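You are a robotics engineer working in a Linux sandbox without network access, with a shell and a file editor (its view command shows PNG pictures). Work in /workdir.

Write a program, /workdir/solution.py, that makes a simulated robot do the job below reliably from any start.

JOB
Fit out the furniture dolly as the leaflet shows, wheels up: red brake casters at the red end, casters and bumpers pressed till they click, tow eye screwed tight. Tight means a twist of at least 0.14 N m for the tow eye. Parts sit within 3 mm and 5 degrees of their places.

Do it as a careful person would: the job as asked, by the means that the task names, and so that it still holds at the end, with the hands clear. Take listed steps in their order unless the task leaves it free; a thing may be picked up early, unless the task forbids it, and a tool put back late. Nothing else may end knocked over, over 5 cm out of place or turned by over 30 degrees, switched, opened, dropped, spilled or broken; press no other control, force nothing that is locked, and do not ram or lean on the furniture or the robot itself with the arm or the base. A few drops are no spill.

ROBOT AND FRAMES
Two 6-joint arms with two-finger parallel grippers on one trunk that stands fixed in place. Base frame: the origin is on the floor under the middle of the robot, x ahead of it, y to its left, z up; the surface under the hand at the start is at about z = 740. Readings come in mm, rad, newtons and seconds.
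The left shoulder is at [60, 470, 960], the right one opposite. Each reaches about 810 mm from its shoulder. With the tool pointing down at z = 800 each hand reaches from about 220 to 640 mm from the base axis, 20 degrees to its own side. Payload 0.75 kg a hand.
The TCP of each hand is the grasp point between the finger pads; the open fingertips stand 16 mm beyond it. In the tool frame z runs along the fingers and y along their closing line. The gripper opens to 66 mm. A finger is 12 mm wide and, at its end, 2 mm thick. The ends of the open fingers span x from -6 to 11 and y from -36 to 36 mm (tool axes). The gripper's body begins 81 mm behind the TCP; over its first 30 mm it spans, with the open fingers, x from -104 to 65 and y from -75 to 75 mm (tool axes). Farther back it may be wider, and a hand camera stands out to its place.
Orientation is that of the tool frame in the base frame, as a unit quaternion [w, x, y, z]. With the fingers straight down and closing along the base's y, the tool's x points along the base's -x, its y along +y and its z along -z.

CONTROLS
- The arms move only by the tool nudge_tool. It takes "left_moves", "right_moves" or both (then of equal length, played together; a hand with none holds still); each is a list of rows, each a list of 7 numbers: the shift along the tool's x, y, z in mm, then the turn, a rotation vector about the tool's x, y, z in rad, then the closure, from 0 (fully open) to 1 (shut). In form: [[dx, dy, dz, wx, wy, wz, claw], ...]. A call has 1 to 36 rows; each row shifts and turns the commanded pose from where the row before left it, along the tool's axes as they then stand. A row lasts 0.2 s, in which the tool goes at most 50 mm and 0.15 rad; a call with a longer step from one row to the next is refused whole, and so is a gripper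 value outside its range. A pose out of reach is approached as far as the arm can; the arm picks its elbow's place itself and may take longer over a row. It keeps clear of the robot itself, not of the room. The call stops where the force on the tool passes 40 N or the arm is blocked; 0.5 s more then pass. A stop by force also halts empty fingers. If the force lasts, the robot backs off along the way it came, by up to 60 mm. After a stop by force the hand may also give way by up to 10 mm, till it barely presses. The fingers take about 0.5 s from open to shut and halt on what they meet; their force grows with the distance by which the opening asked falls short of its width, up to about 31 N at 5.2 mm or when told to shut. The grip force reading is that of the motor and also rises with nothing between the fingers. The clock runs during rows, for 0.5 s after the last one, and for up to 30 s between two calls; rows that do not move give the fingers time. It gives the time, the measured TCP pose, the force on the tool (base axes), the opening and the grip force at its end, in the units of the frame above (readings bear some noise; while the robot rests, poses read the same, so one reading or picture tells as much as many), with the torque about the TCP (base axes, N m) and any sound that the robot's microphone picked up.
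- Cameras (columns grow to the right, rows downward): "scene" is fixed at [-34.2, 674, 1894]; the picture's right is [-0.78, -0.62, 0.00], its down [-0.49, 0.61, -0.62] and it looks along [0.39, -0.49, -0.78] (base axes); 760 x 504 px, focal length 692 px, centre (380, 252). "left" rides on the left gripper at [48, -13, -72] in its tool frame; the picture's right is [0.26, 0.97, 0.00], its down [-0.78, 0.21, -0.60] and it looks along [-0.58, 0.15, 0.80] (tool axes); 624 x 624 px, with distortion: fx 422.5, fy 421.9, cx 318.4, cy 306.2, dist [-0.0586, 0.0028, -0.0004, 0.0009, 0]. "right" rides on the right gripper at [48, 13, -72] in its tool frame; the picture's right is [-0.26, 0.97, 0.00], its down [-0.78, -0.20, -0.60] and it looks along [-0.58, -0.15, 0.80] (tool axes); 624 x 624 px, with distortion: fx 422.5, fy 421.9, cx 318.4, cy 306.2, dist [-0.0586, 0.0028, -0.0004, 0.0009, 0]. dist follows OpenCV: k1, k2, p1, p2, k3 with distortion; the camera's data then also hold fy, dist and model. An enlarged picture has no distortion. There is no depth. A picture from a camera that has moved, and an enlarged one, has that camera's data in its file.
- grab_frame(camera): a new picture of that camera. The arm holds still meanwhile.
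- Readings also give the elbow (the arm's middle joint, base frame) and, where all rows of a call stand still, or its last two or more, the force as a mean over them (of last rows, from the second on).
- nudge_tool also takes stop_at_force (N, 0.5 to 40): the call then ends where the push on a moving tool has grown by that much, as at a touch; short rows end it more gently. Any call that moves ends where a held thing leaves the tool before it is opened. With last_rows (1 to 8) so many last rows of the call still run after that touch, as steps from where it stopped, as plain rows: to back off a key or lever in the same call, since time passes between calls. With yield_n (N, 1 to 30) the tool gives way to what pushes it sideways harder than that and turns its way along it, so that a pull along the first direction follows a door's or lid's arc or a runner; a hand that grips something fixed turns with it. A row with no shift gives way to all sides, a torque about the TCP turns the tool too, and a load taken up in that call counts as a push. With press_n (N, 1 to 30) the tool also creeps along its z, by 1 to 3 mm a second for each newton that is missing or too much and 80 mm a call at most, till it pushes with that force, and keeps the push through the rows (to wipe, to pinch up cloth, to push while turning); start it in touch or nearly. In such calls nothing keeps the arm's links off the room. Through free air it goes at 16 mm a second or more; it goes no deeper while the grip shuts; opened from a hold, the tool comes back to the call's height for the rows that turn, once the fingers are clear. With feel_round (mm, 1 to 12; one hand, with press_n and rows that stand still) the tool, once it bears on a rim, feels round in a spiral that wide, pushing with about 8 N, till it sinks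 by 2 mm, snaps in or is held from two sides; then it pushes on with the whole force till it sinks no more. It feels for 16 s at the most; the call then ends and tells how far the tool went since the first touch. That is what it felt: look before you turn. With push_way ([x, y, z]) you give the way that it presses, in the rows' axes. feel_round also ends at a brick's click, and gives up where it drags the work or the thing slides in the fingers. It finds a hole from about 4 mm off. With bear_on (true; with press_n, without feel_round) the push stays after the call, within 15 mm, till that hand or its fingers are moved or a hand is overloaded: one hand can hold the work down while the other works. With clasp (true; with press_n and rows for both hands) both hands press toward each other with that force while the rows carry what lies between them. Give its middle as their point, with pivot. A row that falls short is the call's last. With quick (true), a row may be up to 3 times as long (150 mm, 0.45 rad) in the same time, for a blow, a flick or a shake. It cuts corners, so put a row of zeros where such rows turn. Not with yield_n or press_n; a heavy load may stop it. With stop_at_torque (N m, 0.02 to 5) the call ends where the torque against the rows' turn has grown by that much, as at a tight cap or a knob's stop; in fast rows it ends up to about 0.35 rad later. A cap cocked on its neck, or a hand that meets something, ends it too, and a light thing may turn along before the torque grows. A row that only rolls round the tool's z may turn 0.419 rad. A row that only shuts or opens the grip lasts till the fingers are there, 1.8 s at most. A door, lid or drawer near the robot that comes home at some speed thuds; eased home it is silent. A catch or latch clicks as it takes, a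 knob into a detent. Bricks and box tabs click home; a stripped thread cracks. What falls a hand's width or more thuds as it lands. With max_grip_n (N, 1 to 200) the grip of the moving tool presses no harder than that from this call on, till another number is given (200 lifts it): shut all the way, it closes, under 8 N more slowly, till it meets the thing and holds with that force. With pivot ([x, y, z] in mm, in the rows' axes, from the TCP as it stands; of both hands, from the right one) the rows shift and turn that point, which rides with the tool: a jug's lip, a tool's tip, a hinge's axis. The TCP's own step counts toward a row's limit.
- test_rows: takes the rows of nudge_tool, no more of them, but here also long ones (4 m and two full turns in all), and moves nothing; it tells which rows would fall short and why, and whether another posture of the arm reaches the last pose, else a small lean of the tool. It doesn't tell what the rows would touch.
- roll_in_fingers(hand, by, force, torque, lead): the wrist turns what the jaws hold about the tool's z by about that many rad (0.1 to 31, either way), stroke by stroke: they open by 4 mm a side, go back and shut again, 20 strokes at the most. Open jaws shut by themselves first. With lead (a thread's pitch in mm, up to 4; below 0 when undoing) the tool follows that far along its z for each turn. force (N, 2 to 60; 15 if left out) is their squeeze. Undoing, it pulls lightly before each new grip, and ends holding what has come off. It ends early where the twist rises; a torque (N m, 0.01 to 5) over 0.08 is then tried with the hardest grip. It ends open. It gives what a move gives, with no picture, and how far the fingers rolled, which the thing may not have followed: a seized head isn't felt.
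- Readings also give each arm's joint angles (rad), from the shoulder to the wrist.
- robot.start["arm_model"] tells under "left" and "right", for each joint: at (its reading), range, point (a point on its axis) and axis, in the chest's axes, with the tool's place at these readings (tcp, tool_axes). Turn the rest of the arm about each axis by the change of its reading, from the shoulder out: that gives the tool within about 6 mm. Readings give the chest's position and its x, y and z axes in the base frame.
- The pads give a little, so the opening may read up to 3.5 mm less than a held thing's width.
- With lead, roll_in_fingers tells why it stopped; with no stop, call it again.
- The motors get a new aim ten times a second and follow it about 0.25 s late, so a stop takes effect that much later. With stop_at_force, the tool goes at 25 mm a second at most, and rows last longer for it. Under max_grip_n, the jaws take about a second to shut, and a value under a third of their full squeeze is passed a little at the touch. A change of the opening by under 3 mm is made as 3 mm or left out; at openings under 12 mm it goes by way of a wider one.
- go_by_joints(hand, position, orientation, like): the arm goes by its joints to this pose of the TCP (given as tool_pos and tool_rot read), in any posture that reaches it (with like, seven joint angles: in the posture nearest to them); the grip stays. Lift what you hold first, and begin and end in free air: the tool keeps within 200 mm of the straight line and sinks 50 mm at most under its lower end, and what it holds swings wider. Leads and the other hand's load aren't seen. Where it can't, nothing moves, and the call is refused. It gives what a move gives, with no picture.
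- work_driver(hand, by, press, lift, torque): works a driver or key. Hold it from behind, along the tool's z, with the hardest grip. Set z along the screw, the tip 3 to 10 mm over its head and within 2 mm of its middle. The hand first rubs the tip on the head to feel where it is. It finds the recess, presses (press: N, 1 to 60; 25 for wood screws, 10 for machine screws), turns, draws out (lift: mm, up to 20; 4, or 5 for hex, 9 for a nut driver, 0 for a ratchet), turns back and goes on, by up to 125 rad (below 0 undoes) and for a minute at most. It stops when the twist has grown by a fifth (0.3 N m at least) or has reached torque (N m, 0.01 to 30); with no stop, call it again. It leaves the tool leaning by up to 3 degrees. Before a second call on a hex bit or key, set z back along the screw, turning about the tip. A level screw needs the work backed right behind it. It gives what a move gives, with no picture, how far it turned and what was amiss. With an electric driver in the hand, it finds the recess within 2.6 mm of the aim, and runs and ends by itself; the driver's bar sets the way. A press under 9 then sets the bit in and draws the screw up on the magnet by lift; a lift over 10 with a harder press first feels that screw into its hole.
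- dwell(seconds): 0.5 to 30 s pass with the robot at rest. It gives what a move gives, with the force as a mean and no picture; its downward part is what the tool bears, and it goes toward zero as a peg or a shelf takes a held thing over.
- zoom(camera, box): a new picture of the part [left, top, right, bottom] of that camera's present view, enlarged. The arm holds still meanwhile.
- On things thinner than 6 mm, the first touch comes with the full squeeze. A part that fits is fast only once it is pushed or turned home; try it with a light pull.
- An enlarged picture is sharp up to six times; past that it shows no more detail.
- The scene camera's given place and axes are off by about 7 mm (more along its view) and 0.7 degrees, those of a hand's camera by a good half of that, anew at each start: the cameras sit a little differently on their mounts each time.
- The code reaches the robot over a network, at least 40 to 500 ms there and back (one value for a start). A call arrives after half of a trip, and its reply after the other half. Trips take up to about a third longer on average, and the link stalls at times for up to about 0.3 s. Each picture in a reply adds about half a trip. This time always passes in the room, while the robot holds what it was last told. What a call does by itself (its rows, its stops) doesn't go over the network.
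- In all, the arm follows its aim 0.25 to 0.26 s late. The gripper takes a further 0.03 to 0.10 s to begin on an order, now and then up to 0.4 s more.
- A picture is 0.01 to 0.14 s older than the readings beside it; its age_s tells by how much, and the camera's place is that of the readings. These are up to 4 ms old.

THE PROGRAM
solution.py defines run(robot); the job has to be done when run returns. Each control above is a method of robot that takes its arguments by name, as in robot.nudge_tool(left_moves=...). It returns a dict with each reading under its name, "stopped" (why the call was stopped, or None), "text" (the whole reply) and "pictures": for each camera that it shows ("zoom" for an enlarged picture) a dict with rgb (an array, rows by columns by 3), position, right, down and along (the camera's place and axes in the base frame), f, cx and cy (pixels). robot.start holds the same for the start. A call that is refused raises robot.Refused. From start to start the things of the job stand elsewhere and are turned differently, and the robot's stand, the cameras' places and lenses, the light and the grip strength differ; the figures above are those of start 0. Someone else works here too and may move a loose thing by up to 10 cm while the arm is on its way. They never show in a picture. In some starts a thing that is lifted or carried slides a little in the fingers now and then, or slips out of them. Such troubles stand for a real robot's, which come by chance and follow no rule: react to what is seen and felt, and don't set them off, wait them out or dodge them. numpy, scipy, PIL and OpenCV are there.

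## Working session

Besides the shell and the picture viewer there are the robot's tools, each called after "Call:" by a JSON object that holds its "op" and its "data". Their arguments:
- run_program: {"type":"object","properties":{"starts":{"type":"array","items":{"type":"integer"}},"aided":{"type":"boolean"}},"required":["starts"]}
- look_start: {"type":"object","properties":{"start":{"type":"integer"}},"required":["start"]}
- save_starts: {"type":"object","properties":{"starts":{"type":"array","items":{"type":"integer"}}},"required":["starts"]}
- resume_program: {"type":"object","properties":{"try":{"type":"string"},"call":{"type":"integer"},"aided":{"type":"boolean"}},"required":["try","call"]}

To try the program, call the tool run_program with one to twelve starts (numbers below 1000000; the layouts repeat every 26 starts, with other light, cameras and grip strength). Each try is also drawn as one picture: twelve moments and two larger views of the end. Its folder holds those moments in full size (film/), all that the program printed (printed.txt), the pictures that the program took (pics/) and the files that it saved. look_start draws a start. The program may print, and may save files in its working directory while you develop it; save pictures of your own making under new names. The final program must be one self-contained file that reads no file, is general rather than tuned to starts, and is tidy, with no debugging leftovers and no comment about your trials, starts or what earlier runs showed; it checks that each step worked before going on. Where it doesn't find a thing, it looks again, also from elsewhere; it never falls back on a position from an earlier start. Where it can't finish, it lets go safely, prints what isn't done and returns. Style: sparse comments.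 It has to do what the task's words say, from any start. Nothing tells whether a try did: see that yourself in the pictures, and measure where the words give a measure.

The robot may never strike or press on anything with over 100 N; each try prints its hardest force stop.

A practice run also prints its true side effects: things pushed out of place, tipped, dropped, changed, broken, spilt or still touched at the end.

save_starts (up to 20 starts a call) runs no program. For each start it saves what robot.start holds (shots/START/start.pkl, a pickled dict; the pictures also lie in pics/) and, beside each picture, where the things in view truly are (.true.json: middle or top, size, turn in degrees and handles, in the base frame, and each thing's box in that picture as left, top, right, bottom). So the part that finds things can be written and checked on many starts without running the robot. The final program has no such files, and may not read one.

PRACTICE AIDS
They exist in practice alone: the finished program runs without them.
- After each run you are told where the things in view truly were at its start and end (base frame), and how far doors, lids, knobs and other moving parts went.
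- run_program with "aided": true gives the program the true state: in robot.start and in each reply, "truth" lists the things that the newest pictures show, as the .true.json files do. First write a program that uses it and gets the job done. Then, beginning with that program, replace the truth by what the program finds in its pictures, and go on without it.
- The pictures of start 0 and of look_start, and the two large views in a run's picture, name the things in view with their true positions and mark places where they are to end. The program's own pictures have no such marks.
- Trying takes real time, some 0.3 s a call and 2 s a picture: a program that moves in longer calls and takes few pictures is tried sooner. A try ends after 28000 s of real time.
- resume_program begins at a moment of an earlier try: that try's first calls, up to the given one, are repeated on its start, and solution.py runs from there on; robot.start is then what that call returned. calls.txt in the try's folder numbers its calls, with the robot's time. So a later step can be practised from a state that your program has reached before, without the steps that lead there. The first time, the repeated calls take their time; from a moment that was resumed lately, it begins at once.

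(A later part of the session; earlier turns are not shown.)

```bash
cd /workdir; cat src/a_geom.py src/b_model.py src/c_parts.py
```

```text
import contextlib
import functools
import itertools
import math

import cv2
import numpy as np
from scipy import ndimage
from scipy.spatial import ConvexHull
from scipy.spatial.transform import Rotation

HANDS = ("left", "right")
TABLE = 740.0
EX, EY, EZ = np.eye(3)
DEG = math.pi / 180


# ---------------------------------------------------------------- geometry

def vec(*values):
    return np.array(values, float)


def norm(v):
    return float(np.linalg.norm(v))


def unit(v):
    v = np.asarray(v, float)
    return v / np.maximum(np.linalg.norm(v, axis=-1, keepdims=True), 1e-12)


def wrap(angle):
    return (angle + math.pi) % (2 * math.pi) - math.pi


def turn(v):
    return cv2.Rodrigues(np.asarray(v, float).reshape(3, 1))[0]


def turns(axis, angles):
    K, angles = np.cross(np.eye(3), axis), np.asarray(angles)[..., None, None]
    return np.eye(3) + np.sin(angles) * K + (1 - np.cos(angles)) * (K @ K)


def rotvec(R):
    return Rotation.from_matrix(R).as_rotvec()


def heading(v):
    return math.atan2(v[1], v[0])


def swing(a, b):
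    """The shortest rotation that takes direction a to direction b."""
    axis = np.cross(a, b)
    return turn(unit(axis) * math.atan2(norm(axis), np.dot(a, b)))


def tilt_of(R):
    """The angle between a pose's z and straight up."""
    return np.arccos(np.clip(R[..., 2, 2], -1, 1))


class Pose:
    def __init__(self, p=(0, 0, 0), R=None):
        self.p = np.array(p, float)
        self.R = np.eye(3) if R is None else np.array(R, float)

    def __matmul__(self, other):
        if isinstance(other, Pose):
            return Pose(self.p + self.R @ other.p, self.R @ other.R)
        return np.asarray(other, float) @ self.R.T + self.p

    def inv(self):
        return Pose(-self.R.T @ self.p, self.R.T)

    def moved(self, shift):
        return Pose(self.p + shift, self.R)

    def turned(self, R, about=None):
        about = self.p if about is None else about
        return Pose(about + R @ (self.p - about), R @ self.R)

    def toward(self, other, share):
        step = turn(rotvec(other.R @ self.R.T) * share)
        return Pose(self.p + share * (other.p - self.p), step @ self.R)

    @property
    def yaw(self):
        return heading(self.R[:, 0])


def flat(x, y, yaw=0.0, z=TABLE):
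    return Pose((x, y, z), turn(EZ * yaw))


class Picture:
    """A camera picture with its lens and the camera's pose as given."""

    def __init__(self, data):
        self.rgb = np.asarray(data["rgb"])[..., :3].astype(np.float32)
        u, _, v = np.linalg.svd(np.array([data["right"], data["down"], data["along"]], float).T)
        self.given = Pose(data["position"], u @ v)
        self.pose = self.given
        self.f = vec(data["f"], data.get("fy", data["f"]))
        self.centre = vec(data["cx"], data["cy"]) - 0.5
        self.dist = np.array(data.get("dist", np.zeros(5)), float)
        self.size = vec(self.rgb.shape[1], self.rgb.shape[0])
        self.hidden = np.zeros(self.rgb.shape[:2], bool)
        self.blurs = {}

    def pixels(self, points):
        """Pixels of points given in the camera's own axes."""
        depth = np.maximum(points[..., 2], 1.0)
        x, y = np.clip(points[..., 0] / depth, -2, 2), np.clip(points[..., 1] / depth, -2, 2)
        r = np.minimum(x * x + y * y, 2.5)
        k1, k2, p1, p2, k3 = self.dist
        gain = 1 + r * (k1 + r * (k2 + r * k3))
        xy = np.stack([x * gain + 2 * p1 * x * y + p2 * (r + 2 * x * x),
                       y * gain + 2 * p2 * x * y + p1 * (r + 2 * y * y)], -1)
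        return xy * self.f + self.centre

    def project(self, points):
        return self.pixels(self.pose.inv() @ points)

    def rays(self, pixels):
        """Directions of pixels in the camera's own axes."""
        want = np.asarray(pixels, float)
        ray = np.concatenate([(want - self.centre) / self.f, np.ones(want.shape[:-1] + (1,))], -1)
        for _ in range(4 if self.dist.any() else 0):
            ray[..., :2] += (want - self.pixels(ray)) / self.f
        return ray

    def on_level(self, pixels, z):
        ray = self.rays(pixels) @ self.pose.R.T
        return self.pose.p + ray * ((z - self.pose.p[2]) / np.minimum(ray[..., 2:], -1e-3))

    def shows(self, pixels, margin=3):
        inside = np.all((pixels >= margin) & (pixels <= self.size - 1 - margin), -1)
        at = np.clip(np.rint(pixels), 0, self.size - 1).astype(int)
        return inside & ~self.hidden[at[..., 1], at[..., 0]]

    def blurred(self, sigma):
        if sigma not in self.blurs:
            self.blurs[sigma] = cv2.GaussianBlur(self.rgb, (0, 0), sigma)
        return self.blurs[sigma]

    def colours(self, pixels, sigma=0.7):
        return sample(self.blurred(sigma), pixels)


def sample(image, pixels):
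    at = np.asarray(pixels, np.float32)
    count = at.size // 2
    grid = np.zeros((-(-max(count, 1) // 512) * 512, 2), np.float32)
    grid[:count] = at.reshape(-1, 2)
    out = cv2.remap(image, grid.reshape(-1, 512, 2), None, cv2.INTER_LINEAR, borderMode=cv2.BORDER_REPLICATE)
    return out.reshape((-1,) + image.shape[2:])[:count].reshape(at.shape[:-1] + image.shape[2:])


# ---------------------------------------------------------------- shapes

PAINT = {"table": (140, 140, 140), "wood": (206, 167, 121), "red": (185, 73, 71), "hole": (39, 26, 15),
         "white": (238, 236, 232), "black": (58, 58, 61), "void": (14, 14, 14), "yellow": (229, 193, 67),
         "grey": (110, 112, 117), "hub": (54, 54, 55), "block": (146, 114, 91), "screw": (195, 196, 199),
         "steel": (140, 133, 127), "brass": (180, 150, 70), "bore": (103, 99, 94), "finger": (26, 26, 28),
         "tray": (82, 83, 89)}
PAINT_INDEX = {name: i for i, name in enumerate(PAINT)}
COLOURS = np.array(list(PAINT.values()), float)
DARK = [PAINT_INDEX[name] for name in ("hole", "black", "void", "finger", "hub")]
SHINY = [PAINT_INDEX[name] for name in ("steel", "brass")]


def rebound(rays, normal):
    """How steeply rays rise once a mirror has turned them."""
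    return rays[..., 2] - 2 * np.sum(rays * normal, -1) * normal[..., 2]


def shaded(paint, normal):
    return COLOURS[paint] * (0.6 + 0.4 * np.clip(normal[..., 2:], 0, 1))


class Solid:
    """A convex body of one colour."""

    def __init__(self, points, paint, used=True):
        points = np.asarray(points, float)
        hull = ConvexHull(points)
        self.paint, self.used = PAINT_INDEX[paint], used
        self.corners = points[hull.vertices]
        self.planes = hull.equations[np.unique(hull.equations.round(5), axis=0, return_index=True)[1]]
        self.centre = (points.min(0) + points.max(0)) / 2
        self.radius = np.linalg.norm(points - self.centre, axis=1).max() + 0.1
        face, corner = np.nonzero(hull.neighbors > np.arange(len(hull.neighbors))[:, None])
        sides = np.stack([hull.equations[face], hull.equations[hull.neighbors[face, corner]]], 1)
        ends = np.stack([points[hull.simplices[face, (corner + k) % 3]] for k in (1, 2)], 1)
        bend = np.sum(sides[:, 0, :3] * sides[:, 1, :3], 1)
        real = bend < 0.99995
        self.sides, self.ends, self.sharp = sides[real], ends[real], bend[real] < 0.5

    def outline(self, eye):
        front = self.sides[..., :3] @ eye + self.sides[..., 3] > 0
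        return self.ends[(front[:, 0] != front[:, 1]) | (front[:, 0] & self.sharp)]

    def hit(self, eye, rays):
        """Distance along each unit ray, infinite for a miss, and the normal met."""
        slope = rays @ self.planes[:, :3].T
        slope[np.abs(slope) < 1e-9] = 1e-9
        at = -(self.planes[:, :3] @ eye + self.planes[:, 3]) / slope
        entry = np.where(slope < 0, at, -np.inf)
        first = entry.max(1)
        met = (first < np.where(slope > 0, at, np.inf).min(1)) & (first > 0)
        return np.where(met, first, np.inf), self.planes[entry.argmax(1), :3]

    def distance(self, points):
        """Roughly how far outside the points lie."""
        return (points @ self.planes[:, :3].T + self.planes[:, 3]).max(-1)


def box(xs, ys, zs, paint, used=True):
    return Solid(list(itertools.product(xs, ys, zs)), paint, used)


def lathe(profile, paint, at=(0, 0, 0), axis=EZ, sides=32, used=True):
    angles = np.arange(sides) * 2 * math.pi / sides
    grow = 2 / (1 + math.cos(math.pi / sides))
    points = [(r * grow * math.cos(a), r * grow * math.sin(a), z) for r, z in profile for a in angles]
    return Solid(Pose(at, swing(EZ, axis)) @ points, paint, used)


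def disc(radius, paint, at, axis=EZ, thick=0.06, used=True):
    return lathe([(radius, 0), (radius, thick)], paint, at, axis, 24, used)


def cast(scene, eye, rays):
    """What the rays meet first among (solids, pose) pairs: distance, paint and normal."""
    reach, paint = np.full(len(rays), np.inf), np.zeros(len(rays), int)
    normal = np.tile(EZ, (len(rays), 1))
    for solids, pose in scene:
        local_eye, local_rays = pose.inv() @ eye, rays @ pose.R
        offsets = np.array([solid.centre for solid in solids]) - local_eye
        near = (offsets @ local_rays.T) ** 2 > (np.sum(offsets ** 2, 1) - [solid.radius ** 2 for solid in solids])[:, None]
        for k in np.flatnonzero(near.any(1)):
            tried = np.flatnonzero(near[k])
            distance, met = solids[k].hit(local_eye, local_rays[tried])
            nearer = distance < reach[tried]
            won = tried[nearer]
            reach[won], paint[won], normal[won] = distance[nearer], solids[k].paint, met[nearer] @ pose.R.T
    return reach, paint, normal


# ---------------------------------------------------------------- fitting a shape to a picture

class Edges:
    """Points on the visible edges of a shape, with the change of colour expected across each."""

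    def __init__(self, picture, solids, pose, others=(), spacing=5.0, backdrop="table", margin=0):
        to_camera = picture.pose.inv() @ pose
        ends = np.concatenate([s.outline(to_camera.inv().p) for s in solids if s.used])
        length = np.linalg.norm(ends[:, 1] - ends[:, 0], axis=1)
        which = np.repeat(np.arange(len(ends)), np.ceil(length / 0.5).astype(int))
        share = (np.arange(len(which)) - np.searchsorted(which, which) + 0.5) / np.bincount(which)[which]
        way = unit(ends[which, 1] - ends[which, 0])
        points = ends[which, 0] + way * (share * length[which])[:, None]
        seen = to_camera @ points
        pixels = picture.pixels(seen)
        along = picture.pixels(to_camera @ (points + 0.5 * way)) - pixels
        run = np.cumsum(np.minimum(np.linalg.norm(along, axis=1), spacing))
        keep = (np.diff(np.floor(run / spacing), prepend=0) > 0) & (seen[:, 2] > 15)
        keep &= np.all(np.abs(seen[:, :2]) < 1.2 * seen[:, 2:], 1)
        keep &= np.all((pixels > -margin) & (pixels < picture.size + margin), 1)
        points, seen, pixels = points[keep], seen[keep], pixels[keep]
        across = unit(along[keep])[:, ::-1] * (1, -1)

        rays = [unit(seen)] + [unit(picture.rays(pixels + side * 1.3 * across)) for side in (1, -1)]
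        rays = np.array(rays) @ picture.pose.R.T
        reach, paint, normal = cast([(solids, pose), *others], picture.pose.p, rays.reshape(-1, 3))
        reach, paint, normal = reach.reshape(3, -1), paint.reshape(3, -1)[1:], normal.reshape(3, -1, 3)[1:]
        beyond = np.isinf(reach[1:])
        paint[beyond] = PAINT_INDEX[backdrop or "table"]
        colour, shiny, dark = shaded(paint, normal), np.isin(paint, SHINY), np.isin(paint, DARK).any(0)
        # Steel that faces down or sideways mirrors what lies behind it, a little darker.
        mirrors = shiny & (rebound(rays[1:], normal) < -0.3)
        colour = np.where((mirrors & ~dark)[..., None], 0.75 * colour[::-1], colour)
        hue = unit(colour[0]) - unit(colour[1])
        by_hue = (np.linalg.norm(hue, axis=1) > 0.1) & ~dark
        step = colour[0] - colour[1]
        probe = np.where(by_hue[:, None], unit(hue), np.sign(step.sum(1, keepdims=True) + 1e-6) * unit(np.ones(3)))
        contrast = np.sum(probe * step, 1) / (colour.mean((0, 2)) + 15)
        loose = (shiny & ~mirrors).any(0) & ~by_hue & ~dark
        loose |= (paint == PAINT_INDEX["white"]).any(0) & ~by_hue & (contrast < 0.2)
        if backdrop is None:
            loose |= beyond.any(0) & ~dark
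        loose &= paint[0] != paint[1]
        keep = (reach[0] > np.linalg.norm(seen, axis=1) - 0.4) & (loose | (contrast > 0.1)) & ~shiny.all(0)
        if not np.isin(PAINT_INDEX["finger"], [s.paint for s in solids]):
            keep &= (paint != PAINT_INDEX["finger"]).all(0)
        self.points, self.pixels, self.across = points[keep], pixels[keep], across[keep]
        self.probe, self.loose = probe[keep], loose[keep]
        self.contrast = np.where(loose, 0.4, np.clip(contrast, 0.15, 1.0))[keep]
        self.weight = np.where(loose, 0.4, np.where(paint[0] == paint[1], 0.4, 1.0))[keep]

    def response(self, picture, pixels, sigma, pick=slice(None)):
        """How well the picture shows each edge at these pixels (edges by places by 2); 1 is as expected."""
        reach = self.across[pick, None] * (0.6 + 0.9 * sigma)
        ahead, behind = picture.colours(pixels + reach, sigma), picture.colours(pixels - reach, sigma)
        change = ahead - behind
        value = np.where(self.loose[pick, None], np.linalg.norm(change, axis=2), np.sum(change * self.probe[pick, None], 2))
        light = ndimage.uniform_filter1d((ahead + behind).mean(2) / 2, 5, axis=1, mode="nearest") + 15
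        return value / light / (0.6 * self.contrast[pick, None]) * picture.shows(pixels)


def spread(shift, tilt, spin=None, axes=None):
    """Covariance of a pose's error: a shift in mm and a turn in degrees."""
    angles = np.broadcast_to(tilt, 3) if spin is None else (tilt, tilt, spin)
    cov = np.diag(np.r_[np.broadcast_to(shift, 3), np.array(angles) * DEG] ** 2)
    both = np.kron(np.eye(2), np.eye(3) if axes is None else axes)
    return both @ cov @ both.T


def skew(v):
    return np.cross(np.eye(3), v)


def about(cov, lever):
    """The same covariance told at a point that lies `lever` from the first."""
    move = np.eye(6)
    move[:3, 3:] = -skew(lever)
    return move @ cov @ move.T


def gap(pose, base):
    return np.r_[pose.p - base.p, rotvec(pose.R @ base.R.T)]


def stepped(pose, delta):
    return Pose(pose.p + delta[:3], turn(delta[3:]) @ pose.R)


class Fit:
    def __init__(self, pose, information=None, score=0.0, count=0):
        self.pose, self.score, self.count = pose, score, count
        self.merit = self.rank = 0.0
        self.information = np.zeros((6, 6)) if information is None else information


def pixel_slopes(picture, edges, pose):
    arms = edges.points @ pose.R.T
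    moves = [np.tile(e, (len(arms), 1)) for e in np.eye(3)] + [np.cross(e, arms) for e in np.eye(3)]
    here = picture.project(arms + pose.p)
    steps = [0.05] * 3 + [0.0005] * 3
    return here, np.stack([np.sum((picture.project(arms + pose.p + m * s) - here) * edges.across, 1) / s
                           for m, s in zip(moves, steps)], 1)


def slide(picture, solids, pose, radius, others=(), backdrop="table", best=1, points=260):
    """Turns of the line of sight, up to `radius` pixels, that lay the shape best on the picture."""
    edges = Edges(picture, solids, pose, others, 4.0, backdrop, margin=radius / 2)
    if len(edges.points) < 8:
        return []
    pick = slice(None, None, max(1, len(edges.points) // points))
    pitch = 2.0 if radius <= 24 else 3.0 if radius <= 70 else 4.0
    steps = np.arange(-math.ceil(radius / pitch), math.ceil(radius / pitch) + 1) * pitch
    shifts = np.stack(np.meshgrid(steps, steps), -1).reshape(-1, 2)
    value = np.clip(edges.response(picture, edges.pixels[pick, None] + shifts, pitch * 0.8, pick), -0.3, 0.8)
    score = (edges.weight[pick] @ value / edges.weight[pick].sum()).reshape(len(steps), -1)
    peaks = np.flatnonzero(score == ndimage.maximum_filter(score, 5))
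    middle, found = edges.pixels.mean(0), []
    for i in peaks[np.argsort(-score.flat[peaks])][:best]:
        sight = unit(picture.rays(np.array([middle, middle + shifts[i]]))) @ picture.pose.R.T
        found.append((score.flat[i], swing(*sight)))
    return found


def refine(picture, solids, pose, cov, others=(), backdrop="table", prior=None, reaches=(9, 6, 4, 3, 2.5)):
    """Least squares on the edges' offsets, held to the prior pose by its covariance."""
    prior, stiffness = prior or pose, np.linalg.inv(cov)
    fit, edges = Fit(pose), None
    for level, reach in enumerate(reaches):
        if level % 2 == 0:
            edges = Edges(picture, solids, pose, others, 4.0, backdrop)
            if len(edges.points) < 8:
                return Fit(pose)
        here, slopes = pixel_slopes(picture, edges, pose)
        offsets = np.linspace(-reach, reach, 2 * int(2 * reach) + 1)
        value = edges.response(picture, here[:, None] + offsets[:, None] * edges.across[:, None], 1.2 if reach > 4 else 0.7)
        peak = (value[:, 1:-1] >= value[:, :-2]) & (value[:, 1:-1] > value[:, 2:])
        merit = peak * np.minimum(value[:, 1:-1], 0.8 + 0.2 * value[:, 1:-1]) * np.exp(-0.7 * (offsets[1:-1] / reach) ** 2)
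        at, rows = merit.argmax(1) + 1, np.arange(len(here))
        left, top, right = value[rows, at - 1], value[rows, at], value[rows, at + 1]
        offset = offsets[at] + (offsets[1] - offsets[0]) * 0.5 * np.clip((right - left) / (2 * top - left - right + 1e-9), -1, 1)
        strength = np.clip((top - 0.15) / 0.4, 0, 1) * (merit.max(1) > 0) * edges.weight
        delta, lag = np.zeros(6), gap(pose, prior)
        for scale in (0.6 * reach, 0.4 * reach, 0.3 * reach, 0.3 * reach):
            weight = strength / (1 + ((offset - slopes @ delta) / scale) ** 2) ** 2
            information = slopes.T @ (slopes * weight[:, None]) / 1.5 ** 2
            delta = np.linalg.solve(information + stiffness, slopes.T @ (weight * offset) / 1.5 ** 2 - stiffness @ lag)
        pose = stepped(pose, delta)
        good = strength * (np.abs(offset - slopes @ delta) < 1.5)
        in_view = edges.weight * picture.shows(here)
        fit = Fit(pose, information, good.sum() / max(in_view.sum(), 8), good.sum())
    return fit


def locate(picture, solids, guesses, cov, radius, others=(), backdrop="table", tries=2):
    """The best fit of a shape near any of the guessed poses."""
    starts = [(score, guess, R) for guess in guesses
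              for score, R in slide(picture, solids, guess, radius, others, backdrop, tries)]
    starts.sort(key=lambda start: -start[0])
    fits = [Fit(guesses[0])]
    for score, guess, R in starts[:tries]:
        if score > 0.6 * starts[0][0]:
            moved = Pose(guess.turned(R, picture.pose.p).p, guess.R)
            eased = cov + spread(norm(moved.p - guess.p) / 2, 0)
            fits.append(refine(picture, solids, moved, eased, others, backdrop, guess))
    return max(fits, key=lambda fit: fit.score * min(fit.count, 40))


# ---------------------------------------------------------------- the things, in their own axes (mm)

RAIL_TOP, BAR_TOP, BLOCK_TOP = 41.0, 22.0, 34.0
FLANGE, SHANK, STEM, EYE_SHANK, RING = 10.0, 28.0, 30.0, 11.0, 22.0
SOCKETS = [vec(x, y, RAIL_TOP) for x in (-125, 125) for y in (-82.5, 82.5)]
INSERT = vec(0, -82.5, RAIL_TOP)
PIN_X, PIN_Y, PIN_HEIGHT = 152.3, 24.0, 17.0
AXLE = vec(14, 0, 43)


def frame_shape():
    solids = [disc(8, "brass", INSERT, used=False), disc(4.15, "hole", INSERT, thick=0.12)]
    for side in (-1, 1):
        solids += [box((-160, 160), (55 * side, 110 * side), (BAR_TOP, RAIL_TOP), "wood"),
                   box((90 * side, 160 * side), (-110, 110), (2, BAR_TOP), "red" if side > 0 else "wood"),
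                   box((91 * side, 159 * side), (-109, 109), (0, 2), "void", used=False),
                   box((147.5, 159), (56.5 * side, 108.5 * side), (RAIL_TOP, RAIL_TOP + 0.06), "red")]
        for end in (-1, 1):
            solids += [disc(4, "screw", (101 * end, y * side, RAIL_TOP), thick=0.5) for y in (65.5, 99.5)]
            solids.append(lathe([(3, 0), (3, PIN_HEIGHT - 4), (1.5, PIN_HEIGHT)], "steel",
                                (PIN_X * end, PIN_Y * side, BAR_TOP), sides=12, used=False))
    return solids + [disc(9.25, "hole", socket) for socket in SOCKETS]


def bushing_shape():
    return [lathe([(14, 0), (14, FLANGE)], "white"), disc(7, "bore", (0, 0, FLANGE)),
            lathe([(6.5, -SHANK), (9, 3.5 - SHANK), (9, 0)], "white")]


def bumper_shape():
    return [box((-17, 17), (-40, 40), (0, 25.8), "black"), box((-12.2, 12.2), (-12.2, 12.2), (25.8, 26), "yellow"),
            *[disc(3.9, "void", (0, y, 25.8)) for y in (-PIN_Y, PIN_Y)]]


def caster_shape(paint):
    tread = [(22.5, -9), (24.25, -8.25), (25, -6.5), (25, 6.5), (24.25, 8.25), (22.5, 9)]
    plate = [(-13.8, 12), (13.6, 12)] + [(AXLE[0] + 7.7 * math.cos(a), AXLE[2] + 7.7 * math.sin(a))
                                         for a in np.arange(5) * math.pi / 4]
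    solids = [lathe(tread, paint, AXLE, EY), lathe([(15, -9.2), (15, 9.2)], "hub", AXLE, EY),
              lathe([(14, 0), (16, 2), (16, 10), (14, 12)], "steel"),
              lathe([(3.2, -STEM), (5, 6 - STEM), (5, 0)], "steel", sides=16)]
    solids += [Solid([(x, side * y, z) for x, z in plate for y in (10.8, 12.8)], "steel") for side in (-1, 1)]
    return solids + [box((12, 40), (-10.5, 10.5), (11.7, 15.5), "red")] * (paint == "red")


def eye_shape():
    ring = [[((13.9 + 3.9 * math.cos(b)) * math.cos(a), 3.9 * math.sin(b), RING + (13.9 + 3.9 * math.cos(b)) * math.sin(a))
             for b in np.arange(12) * math.pi / 6] for a in np.arange(15) * math.pi / 7]
    return [lathe([(9.8, 0), (9.8, 2.9)], "steel"), disc(9.8, "screw", (0, 0, 2.9)),
            lathe([(3, -EYE_SHANK), (4, 1 - EYE_SHANK), (4, 0)], "steel", sides=16),
            *[Solid(a + b, "steel") for a, b in zip(ring, ring[1:])]]


def block_shape(half, holes, radius):
    return [box((-half[0], half[0]), (-half[1], half[1]), (0, BLOCK_TOP), "block"),
            *[disc(radius, "hole", hole) for hole in holes]]


def finger_shapes(opening):
    wedge = [(8.4, -0.07, 16), (-1.6, -0.07, 16), (8.3, 1.85, 16), (-1.6, 1.85, 16),
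             (22.7, 7.2, -36), (-19.9, 4.9, -36), (18.9, 24.25, -36), (-19.9, 24.25, -36)]
    return [Solid([(x, side * (opening / 2 + y), z) for x, y, z in wedge], "finger") for side in (-1, 1)]


def carriage_shapes(opening):
    steps = [(5, -36), (27, -36), (-5, -55), (42, -70), (-5, -81), (42, -81)]
    return [Solid([(x, side * (opening / 2 + y), z) for x in (-24, 24) for y, z in steps], "finger") for side in (-1, 1)]


PALM = [box((-30, 30), (-62, 62), (-111, -81), "finger"), box((-104, -50), (-21, 21), (-140, -88), "finger"),
        box((30, 65), (-28, 28), (-100, -66), "finger"), box((-35, 35), (-35, 35), (-215, -111), "finger")]


def hand_shapes(opening):
    return finger_shapes(opening) + carriage_shapes(opening) + PALM


BUSHING_HOLES = [vec(x, y, BLOCK_TOP) for x in (-30, 30) for y in (-55, 0)]
EYE_HOLE = vec(0, 55, BLOCK_TOP)
CASTER_HOLES = [vec(x, y, BLOCK_TOP) for x in (-35, 35) for y in (-40, 40)]
SHAPES = {"frame": frame_shape(), "bushing": bushing_shape(), "bumper": bumper_shape(), "eye": eye_shape(),
          "plain caster": caster_shape("grey"), "brake caster": caster_shape("red"),
          "bushing block": block_shape((55, 80), BUSHING_HOLES, 9.8),
          "caster block": block_shape((60, 70), CASTER_HOLES, 6.2),
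          "tray": [box((-64, 64), (-49, 49), (0, 28), "tray")]}
```

```bash
cd /workdir; cat src/d_arm.py src/e_body.py
```

```text
# ---------------------------------------------------------------- one arm

JOINTS = [0, 1, 3, 4, 5, 6]
OPENING = 66.0
STIFFNESS = vec(70, 220, 250, 50, 60, 10)           # N m per rad
LAG_RISING = vec(-3, -15, -9, -3, -6, -4) / 1000    # reading less aim, of a joint that has just moved that way
LAG_FALLING = vec(3, 28, 7, 4, 5, 5) / 1000
SLACK = vec(1, 2, 2, 2, 2, 4) / 1000                # smaller moves of a joint are not tried
LONGEST = 600.0                                     # from the shoulder to the wrist


def stretch_cost(span):
    return (np.maximum(span - 555, 0) / 30) ** 2


class Arm:
    """Kinematics and readings of one arm. Poses are true ones, by the calibration, unless called read."""

    def __init__(self, name, start):
        model, self.name = start["arm_model"][name], name
        self.limits = np.array(model["range"])[JOINTS]
        self.points = np.array(model["point"])[JOINTS] + start["chest position"]
        self.axes, self.rest = unit(np.array(model["axis"])[JOINTS]), np.array(model["at"])[JOINTS]
        self.end = Pose(np.add(model["tcp"], start["chest position"]), Rotation.from_matrix(np.array(model["tool_axes"]).T).as_matrix())
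        self.points, self.axes, self.end = self.chain(np.zeros(6))
        self.rest = np.zeros(6)
        self.shoulder = self.points[1]
        self.signs = np.sign(self.axes[:, 1] + self.axes[:, 2])
        upper = self.points[2] - self.shoulder
        self.upper, self.crook = norm(upper), math.atan2(upper[0], upper[2])
        self.fore, self.hand = norm(self.points[4] - self.points[2]), norm(self.end.p - self.points[4])
        self.errors = np.zeros(15)   # joint offsets, shift of the stand, shift and turn of the camera
        self.claw = 0.0
        self.read(start)
        self.aim, self.push = self.q - (LAG_RISING + LAG_FALLING) / 2, np.zeros(6)
        self.given_mount = self.read_pose.inv() @ Picture(start["pictures"][name]).given

    def chain(self, q):
        moved, points, axes = Pose(), [], []
        for point, axis, angle in zip(self.points, self.axes, q - self.rest):
            points.append(moved @ point)
            axes.append(moved.R @ axis)
            moved = moved @ Pose().turned(turn(axis * angle), point)
        return np.array(points), np.array(axes), moved @ self.end

    def forward(self, q):
        return self.chain(q)[2]

    def jacobian(self, q, point=None):
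        points, axes, tool = self.chain(q)
        return np.vstack([np.cross(axes, (tool.p if point is None else point) - points).T, axes.T])

    def tool_at(self, q, errors=None):
        errors = self.errors if errors is None else errors
        return self.forward(q + errors[:6]).moved(errors[6:9])

    def mount(self, errors=None):
        errors = self.errors if errors is None else errors
        return self.given_mount @ Pose(errors[9:12], turn(errors[12:]))

    @property
    def tool(self):
        return self.tool_at(self.q)

    def shapes(self, q, opening):
        """The hand and the long links, roughly, as (solids, pose) pairs."""
        points, axes, tool = self.chain(q + self.errors[:6])
        scene = [(hand_shapes(opening), tool.moved(self.errors[6:9]))]
        for a, b in ((points[1], points[2]), (points[2], points[4])):
            way = unit(b - a)
            link = box((-45, norm(b - a) + 30), (-52, 52), (-45, 45), "finger")
            scene.append(([link], Pose(a, np.stack([way, axes[1], np.cross(way, axes[1])], 1))))
        return scene

    def angles(self, R, p):
        """Joint readings, elbow up, for tool poses, and how far each wrist lies from the shoulder."""
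        x, y, z = np.moveaxis(p - self.hand * R[..., 2] - self.shoulder - self.errors[6:9], -1, 0)
        span, azimuth = np.sqrt(x * x + y * y + z * z), np.arctan2(y, x)
        reached = np.minimum(span, self.upper + self.fore - 1.5)
        bend = np.arccos(np.clip((reached ** 2 - self.upper ** 2 - self.fore ** 2) / (2 * self.upper * self.fore), -1, 1))
        lean = np.arctan2(np.hypot(x, y), z) - np.arctan2(self.fore * np.sin(bend), self.upper + self.fore * np.cos(bend))
        rest = np.swapaxes(turns(EZ, azimuth) @ turns(EY, lean + bend), -1, -2) @ R
        q = np.stack([azimuth, lean - self.crook, bend + self.crook, np.arctan2(rest[..., 1, 2], rest[..., 0, 2]),
                      np.arccos(np.clip(rest[..., 2, 2], -1, 1)), np.arctan2(rest[..., 2, 1], -rest[..., 2, 0])], -1)
        return q * self.signs - self.errors[:6], span

    def solve(self, pose):
        """Joint readings for a pose, or for the nearest that the arm gets to it."""
        return np.clip(self.angles(pose.R, pose.p)[0], self.limits[:, 0] + 0.03, self.limits[:, 1] - 0.03)

    def strain(self, R, p):
        """How awkward tool poses are for the arm; infinite beyond its reach."""
        q, span = self.angles(R, p)
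        room = np.minimum(q - self.limits[:, 0], self.limits[:, 1] - q).min(-1)
        cost = stretch_cost(span) + (np.maximum(25 * DEG - q[..., 4], 0) / (12 * DEG)) ** 2
        cost += (q[..., 3] / (100 * DEG)) ** 4 + (np.maximum(0.45 - room, 0) * 3) ** 2
        return np.where((span > 190) & (span < LONGEST) & (room > 0.1) & (q[..., 4] > 10 * DEG), cost, np.inf)

    def read(self, reply):
        w, x, y, z = reply[self.name + "_tool_rot"]
        self.q = np.array(reply[self.name + "_joint angles"])[JOINTS]
        self.settle_on(Pose(reply[self.name + "_tool_pos"], Rotation.from_quat([x, y, z, w]).as_matrix()))
        self.opening = reply[self.name + "_grip_width"]
        self.force = np.array(reply.get(self.name + "_mean force", reply[self.name + "_contact_force"]))
        self.torque = np.array(reply[self.name + "_torque"])

    def settle_on(self, read_pose):
        """Sharpen the rounded joint readings with a reading of the tool's pose."""
        weights = vec(1, 1, 1, 200, 200, 200)
        J = self.jacobian(self.q) * weights[:, None]
        miss = gap(read_pose, self.forward(self.q)) * weights
        self.q = self.q + np.linalg.solve(J.T @ J + 400 * np.eye(6), J.T @ miss)
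        self.read_pose = read_pose

    def line(self, q_from, q_to):
        """Joint readings along a straight line of the TCP, a row apart."""
        a, b = self.tool_at(q_from), self.tool_at(q_to)
        sweep = np.abs(q_to - q_from)
        steps = math.ceil(max(norm(b.p - a.p) / 28, norm(rotvec(b.R @ a.R.T)) / 0.13, sweep.max() / 0.16, 1))
        path = []
        for share in np.arange(1, steps) / steps:
            blend = q_from + share * (q_to - q_from)
            path.append(self.solve(Pose(a.p + share * (b.p - a.p), self.tool_at(blend).R)))
        return path + [q_to]

    def rows(self, path, force=None, point=None):
        """Rows that lead the soft joints along a path of readings and then push with a force at a point."""
        aims, at = [self.aim + self.push], self.q
        self.run = np.zeros(6)
        self.push = np.zeros(6) if force is None else self.jacobian(self.q, point)[:3].T @ force / 1000 / STIFFNESS
        for q in path:
            step = np.where(np.abs(q - at) > SLACK, q - at, 0)
            self.aim = np.where(step != 0, q - np.where(step > 0, LAG_RISING, LAG_FALLING), self.aim)
            self.run = step + self.run * (self.run * step >= 0)
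            at = at + step
            aims.append(self.aim + self.push)
        poses, rows = [self.forward(q) for q in aims], []
        for a, b in zip(poses, poses[1:]):
            parts = math.ceil(max(norm(b.p - a.p) / 48, norm(rotvec(a.R.T @ b.R)) / 0.145, 1))
            for k in range(parts):
                step = a.toward(b, k / parts).inv() @ a.toward(b, (k + 1) / parts)
                rows.append([*map(float, step.p), *map(float, rotvec(step.R)), float(self.claw)])
        return rows

    def twist(self, angle):
        """A row that turns the aim about the tool's z, whether or not the tool has followed so far."""
        self.aim[5] += angle * self.signs[5]
        return [[0.0] * 5 + [angle, float(self.claw)]]

    @property
    def roll(self):
        return self.q[5] * self.signs[5]

    def rolled(self, angle):
        """Joint readings, a row apart, for a turn about the tool's z."""
        return [self.q + np.eye(6)[5] * self.signs[5] * part for part in np.linspace(0, angle, 1 + math.ceil(abs(angle) / 0.14))[1:]]

    def rested_freely(self):
        """After a move through free air the readings tell where the aim lies."""
        lag = np.clip(self.q - self.aim, LAG_RISING, LAG_FALLING)
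        edge = np.where(self.run > 0, LAG_RISING, LAG_FALLING)
        self.aim = self.q - np.where(np.abs(self.run) > 3 * SLACK, 0.6 * edge + 0.4 * lag, lag)

    def still(self, count):
        return [[0.0] * 6 + [float(self.claw)]] * count


# ---------------------------------------------------------------- both arms, the cameras and their calibration

def downward(yaw, tilt=0.0):
    """Fingers down with the camera looking along `yaw`; a tilt swings the fingers that way too."""
    return turn(EZ * yaw) @ turn(-EY * tilt) @ np.diag([-1.0, 1.0, -1.0])


def outline_mask(picture, scene, margin):
    mask = np.zeros(picture.hidden.shape, np.uint8)
    for solids, pose in scene:
        for solid in solids:
            ends = picture.pose.inv() @ pose @ solid.ends
            seen = (ends[:, :1] + np.linspace(0, 1, 9)[:, None] * (ends[:, 1:] - ends[:, :1])).reshape(-1, 3)
            seen = seen[np.all(np.abs(seen[:, :2]) < 1.5 * seen[:, 2:], 1)]
            if len(seen) > 2:
                cv2.fillConvexPoly(mask, cv2.convexHull(np.rint(picture.pixels(seen)).astype(np.int32)), 1)
    return cv2.dilate(mask, np.ones((2 * margin + 1,) * 2, np.uint8)) > 0


def colour_cast(picture):
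    """Gains that make the picture's plain grey surfaces grey."""
    rgb = picture.rgb[::4, ::4].reshape(-1, 3)
    rgb = rgb[(rgb.min(1) > 60) & (rgb.max(1) < 245)]
    gains = np.ones(3)
    for width in (0.3, 0.15, 0.08):
        tint = rgb * gains / (rgb * gains).mean(1, keepdims=True)
        plain = np.ptp(tint, axis=1) < width
        if plain.sum() > 300:
            gains /= np.median(tint[plain], 0)
    return gains.astype(np.float32)


class Trouble(Exception):
    """A step did not go as it should."""


class Body:
    ARM_DOUBT = np.r_[vec(0.8, 1, 1.2, 2.5, 2.5, 2.5) * DEG, [6] * 3, 3, 3, 7, [0.3 * DEG] * 3]
    SCENE_DOUBT = np.r_[5, 5, 9, [0.5 * DEG] * 3]
    FRAME_DOUBT = vec(60, 60, 15 * DEG)
    SLOTS = {"left": slice(0, 15), "right": slice(15, 30), "scene": slice(30, 36), "frame": slice(36, 39)}

    def __init__(self, robot):
        self.robot = robot
        self.arms = {name: Arm(name, robot.start) for name in HANDS}
        self.state = np.zeros(39)
        self.cov = np.diag(np.r_[self.ARM_DOUBT, self.ARM_DOUBT, self.SCENE_DOUBT, self.FRAME_DOUBT] ** 2)
        for name, arm in self.arms.items():
            arm.errors = self.state[self.SLOTS[name]]
        self.gains = {name: colour_cast(Picture(data)) for name, data in robot.start["pictures"].items()}
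        self.clicks = 0

    @property
    def frame(self):
        return flat(*self.state[self.SLOTS["frame"]])

    def reset_frame(self, pose, shift, spin):
        slot = self.SLOTS["frame"]
        self.state[slot] = (*pose.p[:2], pose.yaw)
        self.cov[slot], self.cov[:, slot] = 0, 0
        self.cov[slot, slot] = np.diag(vec(shift, shift, spin * DEG) ** 2)

    def doubt_frame(self, shift, spin):
        slot = self.SLOTS["frame"]
        self.cov[slot, slot] += np.diag(vec(shift, shift, spin * DEG) ** 2)

    def call(self, control, **arguments):
        reply = getattr(self.robot, control)(**arguments)
        if "left_tool_pos" in reply:
            for arm in self.arms.values():
                arm.read(reply)
        self.clicks += "snap" in str(reply.get("heard"))
        return reply

    def play(self, moves, **options):
        """Play rows for one arm or both; gives the reason if they were stopped."""
        count = max(map(len, moves.values()))
        for first in range(0, count, 36):
            rows = {arm.name + "_moves": (rows + arm.still(count - len(rows)))[first:first + 36] for arm, rows in moves.items()}
            stopped = self.call("nudge_tool", **rows, **options)["stopped"]
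            if stopped:
                for arm in moves:
                    arm.aim, arm.push, arm.run = arm.q.copy(), np.zeros(6), np.zeros(6)
                return stopped

    def follow(self, routes):
        """Lead arms in straight lines through poses, pausing at the corners."""
        moves = {}
        for arm, poses in routes.items():
            path = [arm.q]
            for pose in poses:
                line = arm.line(path[-1], arm.solve(pose))
                path += line + line[-1:]
            moves[arm] = arm.rows(path[1:])
        stopped = self.play(moves)
        if stopped:
            raise Trouble(stopped)
        for arm in routes:
            arm.rested_freely()

    def trim(self, arm, pose, point=(0, 0, 12), sideways=0.8, upright=1.5, tries=4):
        """Work off what is left between the tool and a pose nearby, as seen at a point that rides with the tool."""
        for attempt in range(tries + 1):
            at = arm.tool @ point
            miss = np.r_[pose @ point - at, gap(pose, arm.tool)[3:]]
            if norm(miss[:2]) < sideways and abs(miss[2]) < upright and norm(miss[3:]) < 1.2 * DEG:
                return True
            if attempt < tries:
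                weights = vec(1, 1, 0.8 / upright, 35, 35, 35)
                J = arm.jacobian(arm.q, at) * weights[:, None]
                options = []
                for used in ([0, 1, 2, 3, 4, 5], [0, 2, 3, 4, 5], [0, 3, 4, 5], [3, 4, 5]):
                    step = np.zeros(6)
                    step[used] = np.linalg.solve(J[:, used].T @ J[:, used] + 30 * np.eye(len(used)), J[:, used].T @ (miss * weights))
                    options.append((norm(J @ step - miss * weights) ** 2 + 0.35 * len(used), step))
                self.play({arm: arm.rows([arm.q + min(options, key=lambda option: option[0])[1]]) + arm.still(1)})
                arm.rested_freely()
        return False

    def grip(self, opening, *arms):
        """Take the push off and set the fingers; an opening of 0 grips."""
        moves = {}
        for arm in arms:
            moves[arm] = arm.rows([arm.q] * 3) if arm.push.any() else []
            arm.claw = max(1 - opening / OPENING, 0)
            moves[arm] += arm.still(3)
        self.play(moves)

    def camera_pose(self, picture, state):
        errors = state[self.SLOTS[picture.camera]]
        if picture.camera == "scene":
            return picture.given @ Pose(errors[:3], turn(errors[3:]))
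        arm = self.arms[picture.camera]
        return arm.tool_at(picture.q, errors) @ arm.mount(errors)

    def develop(self, camera, data):
        picture = Picture(data)
        picture.camera = camera
        picture.rgb *= self.gains[camera]
        if camera != "scene":
            picture.q, picture.opening = self.arms[camera].q, self.arms[camera].opening
        picture.postures = {name: (arm.q, arm.opening) for name, arm in self.arms.items()}
        self.aim(picture)
        return picture

    def aim(self, picture):
        """Give a picture its camera's pose by the present calibration."""
        picture.pose = self.camera_pose(picture, self.state)
        if picture.camera != "scene":
            picture.tool = picture.pose @ self.arms[picture.camera].mount().inv()
            hand = finger_shapes(picture.opening) + carriage_shapes(picture.opening + 10)
            picture.hidden = outline_mask(picture, [(hand, picture.tool)], 4)
        else:
            picture.hidden = np.zeros_like(picture.hidden)
        for name, (q, opening) in picture.postures.items():
            if name != picture.camera:
                picture.hidden |= outline_mask(picture, self.arms[name].shapes(q, opening), 3)

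    def photo(self, camera, box=None):
        if box is None:
            return self.develop(camera, self.call("grab_frame", camera=camera)["pictures"][camera])
        return self.develop(camera, self.call("zoom", camera=camera, box=[int(v) for v in box])["pictures"]["zoom"])

    def learn(self, picture, fit, placed, noise):
        """Kalman update from a fit of something whose pose follows from the state."""
        def miss(state):
            return gap(picture.pose @ self.camera_pose(picture, state).inv() @ placed(state), fit.pose)

        information = np.linalg.solve(np.eye(6) + fit.information @ noise, fit.information)
        before, state = self.state.copy(), self.state.copy()
        for _ in range(2):
            left = miss(state)
            H = np.stack([(miss(state + 1e-5 * e) - left) / 1e-5 for e in np.eye(len(state))], 1)
            gain = self.cov @ H.T @ np.linalg.solve(np.eye(6) + information @ H @ self.cov @ H.T, information)
            innovation = H @ (state - before) - left
            state = before + gain @ innovation
        surprise = innovation @ np.linalg.solve(np.eye(6) + information @ H @ self.cov @ H.T, information) @ innovation
        return state, self.cov - gain @ H @ self.cov, surprise

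    def accept(self, state, cov):
        self.state[:], self.cov = state, (cov + cov.T) / 2

    def calibrate_mount(self, picture):
        """Find how the camera sits on its mount from the open fingers that it sees."""
        arm, slot = self.arms[picture.camera], self.SLOTS[picture.camera]
        picture.rgb = np.maximum(picture.rgb, 0.45 * np.percentile(picture.rgb, 85))
        picture.hidden[:] = False
        picture.hidden[440:] = True
        cov = about(spread((4, 4, 8), 0.3, axes=picture.pose.R), picture.tool.p - picture.pose.p)
        guesses = [picture.tool.moved(picture.pose.R[:, 2] * depth) for depth in range(-20, 21, 5)]
        fit = locate(picture, finger_shapes(picture.opening), guesses, cov, 66, tries=4)
        if fit.score > 0.4:
            self.accept(*self.learn(picture, fit, lambda state: arm.tool_at(picture.q, state[slot]), spread(0.3, 1.0))[:2])
        self.aim(picture)
        return fit
```

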